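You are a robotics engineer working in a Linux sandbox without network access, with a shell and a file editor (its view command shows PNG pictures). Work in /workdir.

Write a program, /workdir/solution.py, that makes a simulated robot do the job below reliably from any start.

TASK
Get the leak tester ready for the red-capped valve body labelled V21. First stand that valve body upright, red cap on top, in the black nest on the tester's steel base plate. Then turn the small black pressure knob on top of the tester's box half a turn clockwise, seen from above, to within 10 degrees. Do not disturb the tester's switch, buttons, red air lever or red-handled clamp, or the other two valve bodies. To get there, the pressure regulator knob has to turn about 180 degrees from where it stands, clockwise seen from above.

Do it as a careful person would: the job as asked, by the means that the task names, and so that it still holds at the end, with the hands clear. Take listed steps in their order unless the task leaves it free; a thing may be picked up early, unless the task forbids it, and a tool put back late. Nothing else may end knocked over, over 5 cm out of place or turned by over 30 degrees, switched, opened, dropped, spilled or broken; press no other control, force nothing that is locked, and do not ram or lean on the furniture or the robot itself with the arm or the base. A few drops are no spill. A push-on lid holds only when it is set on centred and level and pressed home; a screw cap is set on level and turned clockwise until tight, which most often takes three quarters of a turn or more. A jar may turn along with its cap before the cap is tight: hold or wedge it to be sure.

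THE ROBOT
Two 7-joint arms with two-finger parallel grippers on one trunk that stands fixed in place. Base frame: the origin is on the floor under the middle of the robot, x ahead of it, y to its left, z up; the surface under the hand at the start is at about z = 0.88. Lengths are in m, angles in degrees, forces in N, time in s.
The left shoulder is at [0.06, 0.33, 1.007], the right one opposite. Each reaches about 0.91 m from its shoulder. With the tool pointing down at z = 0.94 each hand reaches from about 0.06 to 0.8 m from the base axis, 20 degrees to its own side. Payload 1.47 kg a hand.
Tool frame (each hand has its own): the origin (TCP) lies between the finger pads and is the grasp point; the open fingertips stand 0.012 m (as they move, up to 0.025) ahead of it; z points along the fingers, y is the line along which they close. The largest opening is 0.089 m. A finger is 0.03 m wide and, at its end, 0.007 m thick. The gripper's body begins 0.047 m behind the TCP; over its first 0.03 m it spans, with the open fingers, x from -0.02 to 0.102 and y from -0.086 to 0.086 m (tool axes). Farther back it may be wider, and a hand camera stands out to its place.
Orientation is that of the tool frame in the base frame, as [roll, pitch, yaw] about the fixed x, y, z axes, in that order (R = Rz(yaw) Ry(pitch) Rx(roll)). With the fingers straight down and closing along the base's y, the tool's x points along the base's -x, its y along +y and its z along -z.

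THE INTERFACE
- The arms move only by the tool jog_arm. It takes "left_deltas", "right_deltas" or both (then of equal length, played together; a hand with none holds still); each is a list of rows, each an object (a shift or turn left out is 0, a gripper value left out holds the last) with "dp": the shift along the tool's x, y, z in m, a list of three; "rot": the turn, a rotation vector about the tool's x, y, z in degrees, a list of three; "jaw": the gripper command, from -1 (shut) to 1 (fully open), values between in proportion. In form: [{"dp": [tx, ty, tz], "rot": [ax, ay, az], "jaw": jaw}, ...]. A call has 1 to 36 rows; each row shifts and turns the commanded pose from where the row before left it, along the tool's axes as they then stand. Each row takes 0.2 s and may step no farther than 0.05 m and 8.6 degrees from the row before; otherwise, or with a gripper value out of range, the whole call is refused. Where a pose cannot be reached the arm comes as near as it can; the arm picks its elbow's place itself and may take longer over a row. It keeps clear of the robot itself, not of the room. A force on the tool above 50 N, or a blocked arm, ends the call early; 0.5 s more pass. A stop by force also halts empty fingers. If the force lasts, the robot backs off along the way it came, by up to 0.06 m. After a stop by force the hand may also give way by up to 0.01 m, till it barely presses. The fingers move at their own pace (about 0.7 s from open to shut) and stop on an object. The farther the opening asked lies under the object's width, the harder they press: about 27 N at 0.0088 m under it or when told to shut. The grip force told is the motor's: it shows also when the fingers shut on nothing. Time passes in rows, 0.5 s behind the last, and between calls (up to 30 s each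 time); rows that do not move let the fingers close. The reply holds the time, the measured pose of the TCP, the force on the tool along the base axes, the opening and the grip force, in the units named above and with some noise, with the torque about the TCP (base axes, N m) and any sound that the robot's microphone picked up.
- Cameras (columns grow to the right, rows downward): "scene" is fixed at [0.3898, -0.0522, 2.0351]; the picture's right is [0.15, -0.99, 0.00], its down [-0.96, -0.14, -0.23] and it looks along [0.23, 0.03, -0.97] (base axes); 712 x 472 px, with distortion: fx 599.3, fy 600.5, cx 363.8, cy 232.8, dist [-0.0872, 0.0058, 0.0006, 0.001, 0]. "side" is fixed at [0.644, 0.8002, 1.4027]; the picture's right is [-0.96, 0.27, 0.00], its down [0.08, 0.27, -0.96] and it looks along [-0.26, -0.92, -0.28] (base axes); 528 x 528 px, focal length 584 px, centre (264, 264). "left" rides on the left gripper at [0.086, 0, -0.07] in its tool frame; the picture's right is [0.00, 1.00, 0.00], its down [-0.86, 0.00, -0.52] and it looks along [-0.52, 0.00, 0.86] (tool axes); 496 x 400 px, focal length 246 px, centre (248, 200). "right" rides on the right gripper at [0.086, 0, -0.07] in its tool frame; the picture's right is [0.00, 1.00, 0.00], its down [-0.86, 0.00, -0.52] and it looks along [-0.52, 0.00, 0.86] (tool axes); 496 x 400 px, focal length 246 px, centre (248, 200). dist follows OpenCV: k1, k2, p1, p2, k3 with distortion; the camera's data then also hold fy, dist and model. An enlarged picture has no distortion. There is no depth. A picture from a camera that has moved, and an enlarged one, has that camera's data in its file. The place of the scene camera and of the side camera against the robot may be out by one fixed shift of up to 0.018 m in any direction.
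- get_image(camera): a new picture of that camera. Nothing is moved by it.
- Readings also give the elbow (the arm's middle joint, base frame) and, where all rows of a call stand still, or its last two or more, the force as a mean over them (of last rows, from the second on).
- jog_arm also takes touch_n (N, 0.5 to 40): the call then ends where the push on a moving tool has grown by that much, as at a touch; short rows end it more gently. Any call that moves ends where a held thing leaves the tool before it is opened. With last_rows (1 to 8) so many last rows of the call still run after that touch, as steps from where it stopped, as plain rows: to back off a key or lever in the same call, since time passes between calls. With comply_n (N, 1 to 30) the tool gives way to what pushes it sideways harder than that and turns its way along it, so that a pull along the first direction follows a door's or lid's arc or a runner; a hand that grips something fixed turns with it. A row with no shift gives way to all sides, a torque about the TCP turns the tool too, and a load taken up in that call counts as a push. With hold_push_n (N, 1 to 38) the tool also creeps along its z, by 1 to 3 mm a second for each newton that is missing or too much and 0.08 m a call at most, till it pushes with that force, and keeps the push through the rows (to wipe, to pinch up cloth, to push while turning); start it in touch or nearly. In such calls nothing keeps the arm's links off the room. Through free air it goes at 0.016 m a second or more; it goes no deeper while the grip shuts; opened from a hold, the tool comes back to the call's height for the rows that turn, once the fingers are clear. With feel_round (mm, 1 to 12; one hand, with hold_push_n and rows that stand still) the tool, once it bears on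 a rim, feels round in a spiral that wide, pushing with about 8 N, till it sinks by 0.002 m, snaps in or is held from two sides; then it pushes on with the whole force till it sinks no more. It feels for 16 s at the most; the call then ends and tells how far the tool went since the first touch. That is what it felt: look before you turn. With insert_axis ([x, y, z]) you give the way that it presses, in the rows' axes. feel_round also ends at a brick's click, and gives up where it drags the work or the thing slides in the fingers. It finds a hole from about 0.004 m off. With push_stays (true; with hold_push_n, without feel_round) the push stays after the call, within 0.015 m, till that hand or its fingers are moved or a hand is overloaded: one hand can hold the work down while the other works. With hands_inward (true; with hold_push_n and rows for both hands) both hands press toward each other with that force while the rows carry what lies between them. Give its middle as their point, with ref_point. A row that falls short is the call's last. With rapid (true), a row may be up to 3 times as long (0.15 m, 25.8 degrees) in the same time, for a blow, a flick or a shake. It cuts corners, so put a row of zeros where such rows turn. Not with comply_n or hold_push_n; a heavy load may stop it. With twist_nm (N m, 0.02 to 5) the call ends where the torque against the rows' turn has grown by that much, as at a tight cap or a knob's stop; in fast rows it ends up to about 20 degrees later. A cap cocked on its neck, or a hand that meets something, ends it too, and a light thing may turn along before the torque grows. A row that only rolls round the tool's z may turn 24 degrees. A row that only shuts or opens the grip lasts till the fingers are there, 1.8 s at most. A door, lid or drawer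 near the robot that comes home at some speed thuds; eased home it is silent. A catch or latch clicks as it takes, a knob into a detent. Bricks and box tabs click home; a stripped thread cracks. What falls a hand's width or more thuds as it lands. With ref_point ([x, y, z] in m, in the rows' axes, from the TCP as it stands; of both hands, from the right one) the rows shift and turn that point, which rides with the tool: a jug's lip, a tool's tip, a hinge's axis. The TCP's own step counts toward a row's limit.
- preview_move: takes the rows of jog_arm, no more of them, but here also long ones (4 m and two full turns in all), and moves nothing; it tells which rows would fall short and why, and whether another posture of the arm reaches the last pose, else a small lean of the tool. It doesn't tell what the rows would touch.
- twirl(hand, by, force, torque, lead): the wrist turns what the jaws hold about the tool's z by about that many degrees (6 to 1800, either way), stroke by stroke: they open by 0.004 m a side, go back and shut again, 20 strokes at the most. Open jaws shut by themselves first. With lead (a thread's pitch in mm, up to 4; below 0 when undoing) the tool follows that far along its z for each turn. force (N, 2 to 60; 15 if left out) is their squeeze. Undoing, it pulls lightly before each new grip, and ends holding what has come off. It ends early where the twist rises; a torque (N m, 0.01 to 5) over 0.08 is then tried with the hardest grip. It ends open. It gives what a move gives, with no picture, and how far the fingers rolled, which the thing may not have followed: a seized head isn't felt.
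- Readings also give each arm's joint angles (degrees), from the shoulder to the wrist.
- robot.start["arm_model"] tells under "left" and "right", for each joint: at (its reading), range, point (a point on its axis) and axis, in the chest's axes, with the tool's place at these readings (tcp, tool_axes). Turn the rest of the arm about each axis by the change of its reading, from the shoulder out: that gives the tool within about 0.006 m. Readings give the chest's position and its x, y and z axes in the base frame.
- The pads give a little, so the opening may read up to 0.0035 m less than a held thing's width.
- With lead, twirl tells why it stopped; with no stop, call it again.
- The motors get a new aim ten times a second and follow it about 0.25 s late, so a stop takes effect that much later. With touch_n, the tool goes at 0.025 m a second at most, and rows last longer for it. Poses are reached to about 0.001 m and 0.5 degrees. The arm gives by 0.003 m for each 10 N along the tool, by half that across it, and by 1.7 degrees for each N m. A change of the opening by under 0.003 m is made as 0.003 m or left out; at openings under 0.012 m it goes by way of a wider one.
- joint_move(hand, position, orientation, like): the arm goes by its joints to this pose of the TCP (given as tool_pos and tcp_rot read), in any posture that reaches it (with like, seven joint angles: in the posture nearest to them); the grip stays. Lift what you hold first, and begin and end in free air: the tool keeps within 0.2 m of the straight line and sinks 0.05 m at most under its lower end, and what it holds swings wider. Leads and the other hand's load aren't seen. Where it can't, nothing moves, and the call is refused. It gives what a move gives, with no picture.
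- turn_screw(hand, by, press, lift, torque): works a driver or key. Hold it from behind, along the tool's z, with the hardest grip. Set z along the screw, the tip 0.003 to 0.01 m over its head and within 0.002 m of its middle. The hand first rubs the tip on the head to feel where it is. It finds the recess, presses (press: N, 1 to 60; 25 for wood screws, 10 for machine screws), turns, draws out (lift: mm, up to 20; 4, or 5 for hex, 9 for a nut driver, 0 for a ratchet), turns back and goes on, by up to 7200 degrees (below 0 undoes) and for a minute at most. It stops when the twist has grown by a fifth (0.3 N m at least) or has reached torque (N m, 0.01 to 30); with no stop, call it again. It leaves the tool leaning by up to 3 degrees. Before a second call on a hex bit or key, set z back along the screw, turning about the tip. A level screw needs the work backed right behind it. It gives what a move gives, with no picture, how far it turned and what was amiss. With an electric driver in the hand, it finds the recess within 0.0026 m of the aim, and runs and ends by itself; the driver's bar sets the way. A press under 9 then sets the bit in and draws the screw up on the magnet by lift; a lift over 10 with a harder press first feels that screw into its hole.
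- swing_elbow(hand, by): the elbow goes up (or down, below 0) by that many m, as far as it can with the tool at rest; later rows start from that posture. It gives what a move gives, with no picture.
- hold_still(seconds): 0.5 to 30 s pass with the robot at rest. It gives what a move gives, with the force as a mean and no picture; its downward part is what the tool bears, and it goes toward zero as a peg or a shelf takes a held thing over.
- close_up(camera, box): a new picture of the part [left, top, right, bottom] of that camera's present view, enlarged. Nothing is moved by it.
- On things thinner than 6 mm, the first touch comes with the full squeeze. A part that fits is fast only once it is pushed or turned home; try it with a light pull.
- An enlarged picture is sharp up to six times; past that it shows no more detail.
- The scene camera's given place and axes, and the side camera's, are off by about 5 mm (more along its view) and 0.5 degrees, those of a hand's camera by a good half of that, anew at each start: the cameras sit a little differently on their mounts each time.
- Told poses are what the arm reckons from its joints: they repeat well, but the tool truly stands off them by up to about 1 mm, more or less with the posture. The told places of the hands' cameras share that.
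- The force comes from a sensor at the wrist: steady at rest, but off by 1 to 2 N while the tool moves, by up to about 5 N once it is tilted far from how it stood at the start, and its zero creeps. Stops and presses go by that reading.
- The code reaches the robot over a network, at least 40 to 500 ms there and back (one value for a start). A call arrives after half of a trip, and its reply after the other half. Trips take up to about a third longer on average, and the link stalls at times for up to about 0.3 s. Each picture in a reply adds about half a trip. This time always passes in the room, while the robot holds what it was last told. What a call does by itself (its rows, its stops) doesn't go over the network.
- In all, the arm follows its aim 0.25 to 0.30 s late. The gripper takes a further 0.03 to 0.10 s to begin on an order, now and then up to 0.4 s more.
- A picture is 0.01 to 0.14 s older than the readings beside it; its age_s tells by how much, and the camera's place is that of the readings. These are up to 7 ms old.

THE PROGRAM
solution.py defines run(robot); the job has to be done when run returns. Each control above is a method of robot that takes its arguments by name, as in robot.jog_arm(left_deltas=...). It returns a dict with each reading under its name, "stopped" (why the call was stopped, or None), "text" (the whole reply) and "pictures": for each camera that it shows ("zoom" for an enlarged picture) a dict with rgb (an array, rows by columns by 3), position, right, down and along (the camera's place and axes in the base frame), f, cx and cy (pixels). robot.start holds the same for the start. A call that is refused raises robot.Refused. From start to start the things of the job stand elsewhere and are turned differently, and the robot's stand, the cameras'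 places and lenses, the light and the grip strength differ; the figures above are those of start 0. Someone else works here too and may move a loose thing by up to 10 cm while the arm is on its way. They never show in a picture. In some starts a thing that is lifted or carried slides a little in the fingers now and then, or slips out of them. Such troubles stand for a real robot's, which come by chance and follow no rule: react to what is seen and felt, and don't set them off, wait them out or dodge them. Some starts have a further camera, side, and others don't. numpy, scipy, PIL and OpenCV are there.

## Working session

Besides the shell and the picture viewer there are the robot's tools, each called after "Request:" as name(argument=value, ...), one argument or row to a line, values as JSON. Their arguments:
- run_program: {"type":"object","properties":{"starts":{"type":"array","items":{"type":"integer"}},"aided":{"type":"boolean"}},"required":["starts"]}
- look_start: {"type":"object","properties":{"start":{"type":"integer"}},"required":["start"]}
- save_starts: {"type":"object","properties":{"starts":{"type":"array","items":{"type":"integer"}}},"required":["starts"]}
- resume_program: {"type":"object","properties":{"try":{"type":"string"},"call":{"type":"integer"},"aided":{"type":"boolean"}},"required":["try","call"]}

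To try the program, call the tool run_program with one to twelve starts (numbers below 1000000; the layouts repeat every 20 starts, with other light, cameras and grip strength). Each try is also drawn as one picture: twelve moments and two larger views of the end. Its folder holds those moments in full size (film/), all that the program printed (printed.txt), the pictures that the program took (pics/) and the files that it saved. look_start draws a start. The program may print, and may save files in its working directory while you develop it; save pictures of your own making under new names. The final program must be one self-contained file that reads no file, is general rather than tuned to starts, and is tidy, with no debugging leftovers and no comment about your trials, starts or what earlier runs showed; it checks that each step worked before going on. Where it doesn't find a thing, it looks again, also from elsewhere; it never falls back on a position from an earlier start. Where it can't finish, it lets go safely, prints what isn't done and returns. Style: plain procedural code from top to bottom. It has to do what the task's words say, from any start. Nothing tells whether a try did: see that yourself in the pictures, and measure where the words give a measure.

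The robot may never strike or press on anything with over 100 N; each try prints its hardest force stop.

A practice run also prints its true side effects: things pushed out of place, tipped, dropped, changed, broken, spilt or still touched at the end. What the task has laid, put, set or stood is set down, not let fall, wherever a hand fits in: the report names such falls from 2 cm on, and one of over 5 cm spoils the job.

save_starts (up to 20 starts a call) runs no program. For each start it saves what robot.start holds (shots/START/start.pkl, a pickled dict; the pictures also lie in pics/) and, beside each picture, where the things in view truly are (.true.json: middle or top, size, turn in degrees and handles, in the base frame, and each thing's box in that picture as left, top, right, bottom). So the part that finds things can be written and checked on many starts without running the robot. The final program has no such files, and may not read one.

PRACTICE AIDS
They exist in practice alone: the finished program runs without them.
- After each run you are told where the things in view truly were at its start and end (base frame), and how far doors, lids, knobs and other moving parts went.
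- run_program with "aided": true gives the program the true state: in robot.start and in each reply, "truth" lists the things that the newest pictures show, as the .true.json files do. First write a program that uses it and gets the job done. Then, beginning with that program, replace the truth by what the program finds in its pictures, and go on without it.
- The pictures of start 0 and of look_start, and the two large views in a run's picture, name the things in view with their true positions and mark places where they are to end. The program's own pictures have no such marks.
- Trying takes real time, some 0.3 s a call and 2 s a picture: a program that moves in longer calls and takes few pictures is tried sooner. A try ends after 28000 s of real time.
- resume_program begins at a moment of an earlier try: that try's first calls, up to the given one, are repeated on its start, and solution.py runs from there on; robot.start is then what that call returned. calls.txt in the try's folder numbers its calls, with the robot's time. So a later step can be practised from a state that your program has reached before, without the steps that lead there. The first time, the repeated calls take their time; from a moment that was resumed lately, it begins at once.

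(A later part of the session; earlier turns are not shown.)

View /workdir/runs/019_start217/film.png

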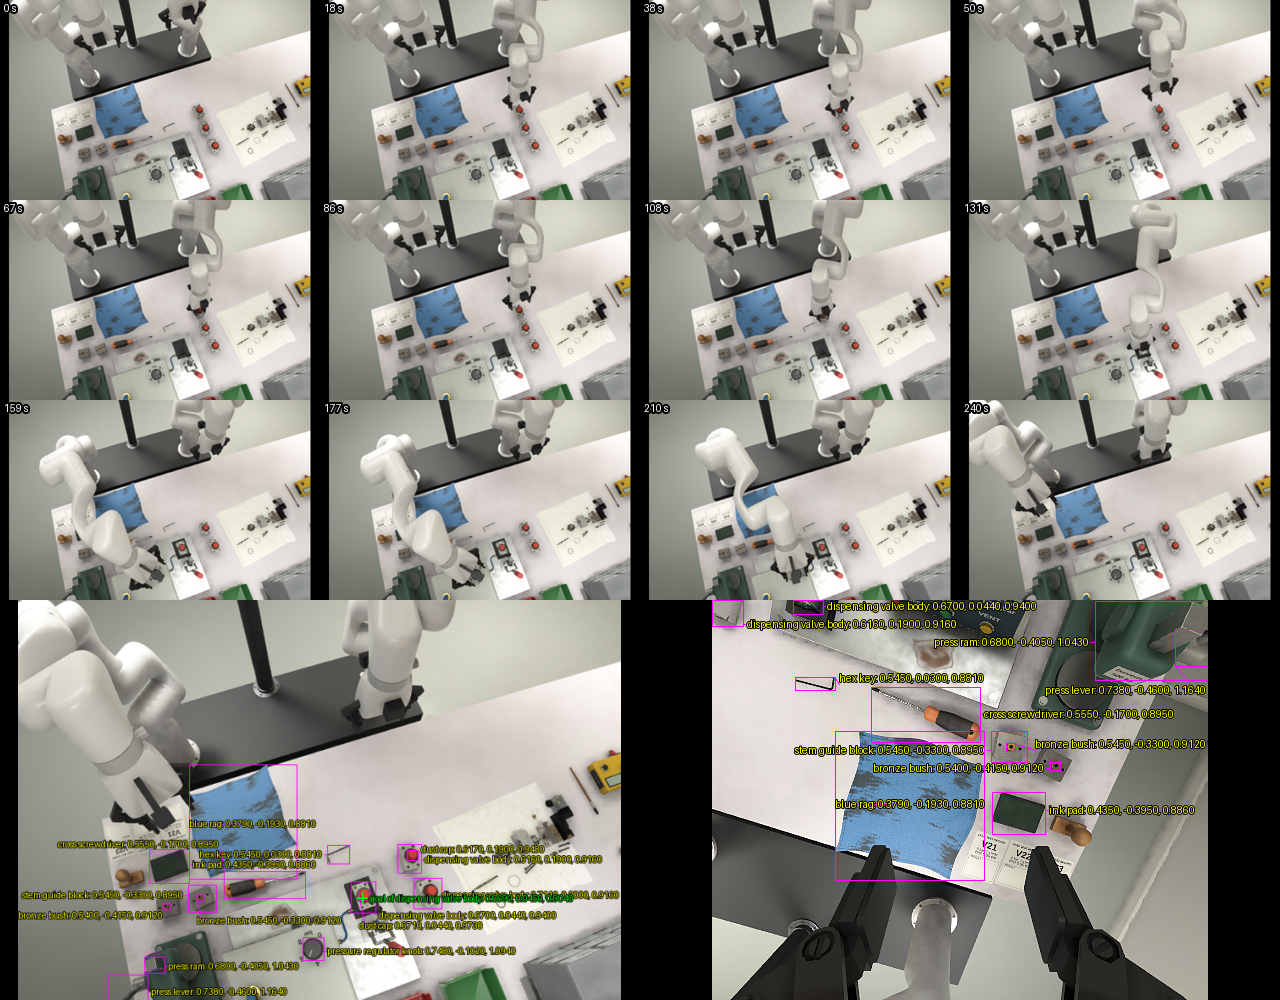

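```bash
cd /workdir && ls runs/019_start217/pics | grep png; cat runs/019_start214/calls.txt | head -80 | tr '\n' ';'; echo; ls runs/019_start214/pics | grep png; sed -n 336,672p solution.py
```

```text
000_left.png
000_right.png
000_scene.png
000_side.png
002_left.png
005_left.png
006_zoom.png
008_zoom.png
011_left.png
013_left.png
014_zoom.png
017_zoom.png
018_left.png
023_zoom.png
026_zoom.png
031_zoom.png
040_left.png
043_left.png
044_zoom.png
046_zoom.png
047_left.png
053_zoom.png
056_zoom.png
061_zoom.png
070_left.png
072_left.png
073_zoom.png
076_zoom.png
077_left.png
082_zoom.png
085_zoom.png
089_zoom.png
093_zoom.png
097_zoom.png
101_zoom.png
103_zoom.png
107_zoom.png
115_zoom.png
120_right.png
122_right.png
124_zoom.png
136_zoom.png
148_zoom.png
160_zoom.png
171_zoom.png
175_zoom.png
1 2.1 s jog_arm;2 2.3 s get_image;3 5.3 s jog_arm;4 5.5 s get_image;5 5.8 s close_up;6 7.5 s jog_arm;7 7.7 s close_up;8 11.2 s jog_arm;9 11.4 s get_image;10 14.1 s jog_arm;11 14.2 s get_image;12 14.6 s close_up;13 16.4 s jog_arm;14 16.6 s close_up;15 16.9 s get_image;16 18.4 s jog_arm;17 19.6 s hold_still;18 23.9 s jog_arm;19 24.1 s close_up;20 25.7 s jog_arm;21 26.9 s hold_still;22 27.1 s close_up;23 28.9 s jog_arm;24 32.5 s jog_arm;25 33.7 s hold_still;26 33.9 s close_up;27 35.3 s jog_arm;28 36.5 s hold_still;29 38.6 s jog_arm;30 40.2 s jog_arm;31 41.5 s hold_still;32 44.3 s jog_arm;33 44.5 s get_image;34 47.2 s jog_arm;35 47.4 s get_image;36 47.8 s close_up;37 49.5 s jog_arm;38 49.8 s close_up;39 50.1 s get_image;40 51.7 s jog_arm;41 52.9 s hold_still;42 57.2 s jog_arm;43 57.4 s close_up;44 58.9 s jog_arm;45 60.1 s hold_still;46 60.3 s close_up;47 62.1 s jog_arm;48 67.3 s jog_arm;49 67.6 s close_up;50 69.7 s jog_arm;51 74.5 s jog_arm;52 74.6 s close_up;53 76.3 s jog_arm;54 78.3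 s jog_arm;55 78.5 s close_up;56 80.0 s jog_arm;57 80.2 s close_up;58 83.4 s jog_arm;59 84.6 s hold_still;60 84.8 s close_up;61 86.4 s jog_arm;62 87.5 s hold_still;63 89.6 s jog_arm;64 91.0 s jog_arm;65 92.2 s hold_still;66 93.5 s jog_arm;67 93.7 s close_up;68 97.2 s jog_arm;69 100.8 s joint_move;70 102.0 s hold_still;71 102.2 s get_image;72 105.2 s jog_arm;73 105.4 s get_image;74 106.8 s jog_arm;75 107.0 s close_up;76 109.1 s jog_arm;77 111.7 s jog_arm;78 113.0 s jog_arm;79 114.2 s hold_still;80 117.3 s jog_arm;
000_left.png
000_right.png
000_scene.png
000_side.png
002_left.png
005_left.png
006_zoom.png
008_zoom.png
011_left.png
013_left.png
014_zoom.png
017_zoom.png
018_left.png
023_zoom.png
026_zoom.png
031_zoom.png
040_left.png
042_left.png
043_zoom.png
046_zoom.png
047_left.png
052_zoom.png
055_zoom.png
059_zoom.png
063_zoom.png
066_zoom.png
069_zoom.png
072_zoom.png
081_zoom.png
086_right.png
089_right.png
091_zoom.png
103_zoom.png
115_zoom.png
127_zoom.png
139_zoom.png
143_zoom.png
    """The nest's rough pose: a dark block and a dark disc that stand to each other as on the tester."""
    cell = 0.003
    points = grid(0.50, 0.65, cell) + (0.65, 0, NEST_Z)
    low = view(picture, points)
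    high = view(picture, points + (0, 0, KNOB_ON_TESTER[2] + 0.012))
    knobs = maximum_filter(knob_likeness(high, cell), 5)
    best, pose = 0.72, None
    for yaw in range(-90, 91, 3):
        offset = np.round(apply(frame(yaw=yaw), KNOB_ON_TESTER)[:2] / cell).astype(int)
        both = np.maximum(nest_likeness(low, yaw, cell), 0) * np.maximum(np.roll(knobs, -offset, (0, 1)), 0)
        score, index = peak(np.sqrt(both))
        if score > best:
            best, pose = score, frame(points[index], yaw)
    return pose, best


def find_nest(picture, rough):
    cell = 0.001
    points = apply(rough, grid(0.10, 0.10, cell) + (0, 0, RIM))
    image = view(picture, points)
    (_, index), yaw = max((peak(nest_likeness(image, yaw, cell)), yaw) for yaw in range(-8, 9, 2))
    guess = frame(points[index] - (0, 0, RIM), yaw_of(rough) + yaw)
    fits = [fit([picture], nest_outline, guess @ frame((shift, 0, 0)), (0.005, 0.005, 0.002, 4, 0, 0),
                (0.005, 0.004, 0.002, 0.001)) for shift in (0, 0.006, -0.006, 0.012, -0.012)]
    return max(fits, key=lambda result: result[1])


def find_caps(picture):
    """Middles of the red caps in view, taking their bodies to stand on the bench."""
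    cell = 0.001
    points = grid(0.40, 0.55, cell) + (0.55, 0.05, BENCH_Z + CAP_MIDDLE)
    mask = (cv2.GaussianBlur(view(picture, points, "red"), (0, 0), 1.5) > 35).astype(np.uint8)
    caps = []
    for contour in cv2.findContours(mask, cv2.RETR_EXTERNAL, cv2.CHAIN_APPROX_NONE)[0]:
        (column, row), sides, _ = cv2.minAreaRect(contour)
        point = points[0, 0] + (row * cell, column * cell, 0)
        sight = point - picture["position"]
        longest = 0.032 + 0.022 * norm(sight[:2]) / abs(sight[2])
        solid = cv2.contourArea(contour) > 0.65 * sides[0] * sides[1]
        if solid and 0.015 < min(sides) * cell < 0.033 and max(sides) * cell < longest:
            caps.append(point)
    return caps


def label_points(half_width, half_height, cell):
    """A grid on the label's face in the body's frame, laid out as the label is read."""
    below, rightward, _ = np.moveaxis(grid(half_height, half_width, cell), -1, 0)
    return LABEL_MIDDLE + np.stack([np.zeros_like(below), -rightward, -below], -1)


def label_template(digit):
    """The label drawn with 0.5 mm to the pixel."""
    canvas = np.full((145, 285), 255, np.uint8)
    for character, origin in (("V", -7.2), ("2", 0.5), (digit, 7.45)):
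        stroke = (np.array(STROKES[character]) + (origin, 0)) * 10 + (142, 72)
        cv2.polylines(canvas, [np.round(stroke).astype(np.int32)], False, 0, 16)
    canvas[112:136, 42:238] = 130
    return cv2.GaussianBlur(cv2.resize(canvas, (57, 29), interpolation=cv2.INTER_AREA), (0, 0), 0.7)


def match_label(picture, guesses, slack):
    """The guess at which a label is seen best, shifted onto that label by up to the slack."""
    template = np.mean([label_template(digit) for digit in "123"], 0)
    points = label_points(0.014 + slack, 0.007 + slack, 0.0005)
    best, pose = -np.inf, None
    for guess in guesses:
        if apply(inv(guess), picture["position"])[0] > 1.5 * LABEL_MIDDLE[0]:
            continue
        score, index = peak(likeness(view(picture, apply(guess, points)), template))
        shift = points[index] - LABEL_MIDDLE
        score -= 0.05 * norm(shift) / slack
        if score > best:
            best, pose = score, guess @ frame(shift)
    return pose, best


def read_digit(picture, body):
    """The label's last character, or None where it is not plain."""
    image = view(picture, apply(body, label_points(0.015, 0.008, 0.0005)))[:25, 36:56]
    scores = sorted((peak(likeness(image, label_template(digit)[:21, 36:51]))[0], digit) for digit in "123")
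    return scores[-1][1] if scores[-1][0] > 0.65 and scores[-1][0] > scores[-2][0] + 0.08 else None


def locate_body(picture, guesses, slack):
    """Pose and last label character of a body that lies near one of the guesses, or two Nones."""
    pose, score = match_label(picture, guesses, slack)
    if score < 0.5:
        return None, None
    fits = []
    for _ in range(3):
        pose, agree = fit([picture], body_outline, pose, (0.005, 0.005, 0.005, 6, 6, 6))
        fits.append((pose, agree))
    pose, agree = max(fits, key=lambda result: result[1])
    digit = read_digit(picture, pose)
    return (pose, digit) if agree > 0.55 and digit else (None, None)


def body_under_cap(picture, cap):
    """Tries the poses that put a body's cap on this line of sight: upright ones, then tilted ones."""
    facing = bearing(picture["position"], cap)
    middles = [on_level(picture, cap, BENCH_Z + CAP_MIDDLE + lift) for lift in (0, 0.012, 0.024, 0.034)]
    for yaws, tilts in ((range(-66, 67, 6), [0]), (range(-48, 49, 8), range(-27, 28, 9))):
        guesses = [frame(middle, facing + yaw, pitch, roll) @ frame((0, 0, -CAP_MIDDLE))
                   for middle, yaw, pitch, roll in product(middles, yaws, tilts, tilts)]
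        body, digit = locate_body(picture, guesses, 0.004)
        if digit:
            break
    return body, digit


def track_body(picture, expected):
    """The wanted body's pose near where it is expected, or None."""
    guesses = [expected @ frame((shift, 0, 0.04), 0, pitch) @ frame((0, 0, -0.04))
               for shift, pitch in product(np.arange(-0.028, 0.022, 0.004), range(-24, 25, 6))]
    for tries, slack in (([expected], 0.003), (guesses, 0.028)):
        body, digit = locate_body(picture, tries, slack)
        if digit == WANTED_DIGIT:
            return body
    return None


def find_knob(picture, rough, slack):
    """The knob's pose, with x along its white pointer, or None."""
    cell = 0.001
    points = grid(0.034 + slack, 0.034 + slack, cell) + rough[:3, 3] + (0, 0, 0.012)
    _, index = peak(knob_likeness(view(picture, points), cell))
    knob, _ = fit([picture], knob_outline, frame(points[index] - (0, 0, 0.012)), (0.004, 0.004, 0.002, 0, 0, 0))
    angles = np.radians(np.arange(360))
    spokes = [[around(radius, KNOB_TOP[1], angle) for radius in np.linspace(0.006, 0.014, 9)] for angle in angles]
    light = view(picture, apply(knob, spokes)).mean(1)
    if light.max() < np.median(light) + 20:
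        return None
    pointer = np.degrees(np.angle(np.exp(1j * angles) @ (light > (light.max() + np.median(light)) / 2)))
    knob, agree = fit([picture], knob_with_pointer_outline, knob @ frame(yaw=pointer),
                      (0.001, 0.001, 0.001, 8, 0, 0), (0.001, 0.0007))
    return knob if agree > 0.6 else None


# ---------------------------------------------------------------- moving and looking

def tool_pose(job, hand):
    roll, pitch, yaw = job.readings[hand + "_tcp_rot"]
    return frame(job.readings[hand + "_tool_pos"], yaw, pitch, roll)


def part_way(a, b, share):
    rotation = Rotation.from_matrix(a[:3, :3].T @ b[:3, :3]).as_rotvec()
    pose = frame(a[:3, 3] + share * (b[:3, 3] - a[:3, 3]))
    pose[:3, :3] = a[:3, :3] @ Rotation.from_rotvec(share * rotation).as_matrix()
    return pose


def jog(job, hand, poses, step=0.04, turn=7.0, **stops):
    """Leads the tool through the poses and lets it settle; gives why it stopped early, or None.

    Rows count from the commanded pose, about which the measured one scatters. So they start from the
    last aim, drawn a little toward the measured pose, unless the two have come apart.
    """
    here, aim = tool_pose(job, hand), job.aims.pop(hand, None)
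    close = aim is not None and np.all(np.less(difference(aim, here), (0.0025, 1.5)))
    path = [part_way(aim, here, 0.3) if close else here]
    for goal in poses:
        start = path[-1]
        count = int(np.max(np.divide(difference(start, goal), (step, turn)))) + 1
        path += [part_way(start, goal, share) for share in np.arange(1, count + 1) / count]
    steps = [inv(a) @ b for a, b in zip(path, path[1:])] + [np.eye(4)] * 2
    rows = [{"dp": pose[:3, 3].tolist(), "rot": Rotation.from_matrix(pose[:3, :3]).as_rotvec(True).tolist()}
            for pose in steps]
    for first in range(0, len(rows), 36):
        job.readings = job.robot.jog_arm(**{hand + "_deltas": rows[first:first + 36]}, **stops)
        stopped = job.readings["stopped"]
        if stopped:
            job.readings = job.robot.hold_still(seconds=0.5)
            return stopped
    job.aims[hand] = path[-1]
    return None


def move(job, hand, poses, **options):
    """As jog, for moves that have to arrive."""
    stopped = jog(job, hand, poses, **options)
    distance, angle = difference(tool_pose(job, hand), poses[-1])
    if stopped or distance > 0.006 or angle > 4:
        raise Trouble(stopped or f"the {hand} hand did not reach its place")


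def set_opening(job, hand, opening):
    job.readings = job.robot.jog_arm(**{hand + "_deltas": [{"jaw": 2 * opening / FULL_OPENING - 1}]})
    job.readings = job.robot.hold_still(seconds=0.5)


def look(job, hand, target=None, radius=0.0):
    """A picture of a hand's camera; with a target, enlarged to that radius round it."""
    tool = tool_pose(job, hand)
    if target is None:
        picture = job.robot.get_image(camera=hand)["pictures"][hand]
    else:
        camera = job.robot.start["pictures"][hand]
        roll, pitch, yaw = job.robot.start[hand + "_tcp_rot"]
        as_at_start = apply(frame(job.robot.start[hand + "_tool_pos"], yaw, pitch, roll) @ inv(tool), target)
        size = np.array(camera["rgb"].shape[1::-1])
        depth = max((as_at_start - camera["position"]) @ camera["along"], 0.05)
        half = size / 2 * np.clip(2 * radius * camera["f"] / depth / size[1], 1 / 6, 1)
        middle = np.clip(project(camera, as_at_start), half, size - half)
        box = np.round(np.r_[middle - half, middle + half]).astype(int).tolist()
        picture = job.robot.close_up(camera=hand, box=box)["pictures"]["zoom"]
    return with_channels(dict(picture, position=picture["position"] + tool[:3, :3] @ job.camera_shift[hand]))


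def calibrate(job, hand, pictures):
    """Finds how far a camera sits off its told place, from the open fingers against several backgrounds."""
    brightest = np.max([picture["rgb"] for picture in [job.robot.start["pictures"][hand], *pictures]], 0)
    tool = tool_pose(job, hand)
    fingers, agree = fit([with_channels(dict(pictures[-1], rgb=brightest))], finger_outline, tool,
                         (0.004, 0.004, 0.004, 0, 0, 0), (0.008, 0.005, 0.002, 0.001))
    if agree > 0.5:
        job.camera_shift[hand] = job.camera_shift[hand] - apply(inv(tool), fingers[:3, 3])


# ---------------------------------------------------------------- keeping clear

def box_points(low, high):
    axes = [np.linspace(a, b, int((b - a) / 0.014) + 2) for a, b in zip(low, high)]
    return np.stack(np.meshgrid(*axes), -1).reshape(-1, 3)


def hand_points(opening):
    """Points that fill fingertips, knuckles, gripper body, camera and wrist, in the tool's frame."""
    y = opening / 2
    parts = ((-0.015, 0.015, y + 0.010, -0.010, 0.023), (-0.020, 0.020, y + 0.030, -0.047, -0.010),
             (-0.020, 0.040, y + 0.042, -0.090, -0.047), (0.040, 0.102, 0.045, -0.090, -0.047),
             (-0.042, 0.042, 0.042, -0.200, -0.090))
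    return np.vstack([box_points((x0, -side, z0), (x1, side, z1)) for x0, x1, side, z0, z1 in parts])


def floor_under(job, points, margin=MARGIN):
    """The height of what stands under each point or within the margin beside it."""
    floor = np.full(len(points), BENCH_Z)
    local = apply(inv(job.nest), points)[:, :2]
    for low, high, top in TESTER:
        inside = ((local > np.subtract(low, margin)) & (local < np.add(high, margin))).all(1)
        floor = np.maximum(floor, inside * (NEST_Z + top))
    for cap, (radius, top) in product(job.caps, BODY_TIERS):
        floor = np.maximum(floor, (norm(points[:, :2] - cap[:2], axis=1) < radius + margin) * (BENCH_Z + top))
    return floor


def headroom(job, pose, points):
    """How far a set of points that rides on the pose could still go down."""
    points = apply(pose, points)
    return (points[:, 2] - floor_under(job, points)).min()


def survey_pose(job, ahead=0.0, leftward=0.0):
    return leaning((0.36 + ahead, job.nest[1, 3] + 0.13 + leftward, BENCH_Z + 0.30), 0)


def travel(job, goal):
    """Takes the empty left hand to a viewpoint, by way of the survey pose if something is in between."""
    here, hand = tool_pose(job, "left"), hand_points(FULL_OPENING)
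    between = [frame(share * (here[:3, 3] - goal[:3, 3])) @ goal for share in np.linspace(0, 1, 12)]
    blocked = min(headroom(job, pose, hand) for pose in between) < 0
    jog(job, "left", [survey_pose(job), goal] if blocked else [goal])


# ---------------------------------------------------------------- finding the nest and the body

def locate_tester(job):
    for camera in ("scene", "right", "left"):
        rough, _ = find_tester(with_channels(job.robot.start["pictures"][camera]))
        if rough is not None:
            return rough
    for y in (0.05, 0.20, 0.35):
        jog(job, "left", [leaning((0.42, y, BENCH_Z + 0.40), 0, -15)])
        for picture in (look(job, "left"), with_channels(job.robot.get_image(camera="scene")["pictures"]["scene"])):
            rough, _ = find_tester(picture)
            if rough is not None:
                return rough
    raise Trouble("the tester was not found")


def measure_nest(job):
    """Looks at the nest from farther off, then from close by and with the hand set as for seating."""
    job.nest = locate_tester(job)
    move(job, "left", [survey_pose(job)])
    job.survey = look(job, "left")
    for offset in ((-0.08, 0, 0.13), (-0.12, 0.03, 0.16), (-0.10, -0.02, 0.11)):
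        jog(job, "left", [job.nest @ leaning(offset, BODY_LEAN)])
        calibrate(job, "left", [job.survey, look(job, "left")])
        nest, agree = find_nest(look(job, "left", job.nest[:3, 3], 0.09), job.nest)
        if agree < 0.7:
            continue
        move(job, "left", [nest @ leaning((-0.02, 0, 0.07), BODY_LEAN)])
        nest, agree = fit([look(job, "left", nest[:3, 3], 0.05)], nest_outline, nest, (0.002, 0.002, 0.002, 2, 0, 0))
        if agree > 0.7:
            job.nest = nest @ frame((CAP_OFFSET, 0, 0))
            return
    raise Trouble("the nest was not found")


def loose_caps(job, picture):
    """The caps in view, without the red parts of the tester and what lies behind it."""
    caps = []
    for cap in find_caps(picture):
        x, y, _ = apply(inv(job.nest), cap)
        if not (x > -0.04 and y < -0.07) and not (x > 0.06 and y < 0.06):
            caps.append(cap)
    return caps


def inspect_cap(job, cap):
    """Reads the label under a cap, from other sides if need be; gives pose and digit, or two Nones."""
    hand = hand_points(FULL_OPENING)
    for heading in (0, 45, max(bearing(SHOULDERS["left"], cap), -35)):
        views = [frame(cap, heading) @ leaning((-back, 0, 0.10), BODY_LEAN) for back in (0.04, 0.08, 0.12, 0.16, 0.20)]
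        views = [pose for pose in views if headroom(job, pose, hand) > 0.02]
        if not views:
            continue
        travel(job, views[0])
        near = [seen for seen in loose_caps(job, look(job, "left")) if norm(seen - cap) < 0.045]
        if not near:
            break
        body, digit = body_under_cap(look(job, "left", near[0] - (0, 0, 0.03), 0.06), near[0])
        if digit:
            return body, digit
    return None, None


def find_body(job):
    """Surveys the bench and reads labels till it has the wanted body; job.caps then holds the others."""
    for shift in ((0, 0), (-0.12, 0), (0.04, 0.18), (0, -0.16), (0.08, 0), (-0.10, 0.12)):
        travel(job, survey_pose(job, *shift))
        job.survey = look(job, "left")
        job.caps = loose_caps(job, job.survey)
        for cap in sorted(job.caps, key=lambda cap: norm(cap[:2] - job.last_seen[:2])):
            body, digit = inspect_cap(job, cap)
            if digit == WANTED_DIGIT:
```

```bash
cd /workdir && python3 -c "
from PIL import Image, ImageDraw
items=[('217',n) for n in ['026','031','056','061','085','089']]+[('214',n) for n in ['026','031','055']]
W,H=420,340
im=Image.new('RGB',(W*3,H*3))
for i,(s,n) in enumerate(items):
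    p=Image.open(f'runs/019_start{s}/pics/{n}_zoom.png').convert('RGB').resize((W,H))
    ImageDraw.Draw(p).text((4,4),f'{s} {n}',fill=(255,255,0))
    im.paste(p,((i%3)*W,(i//3)*H))
im.save('w/regrips.png')
"
```

```text
(no output)
```

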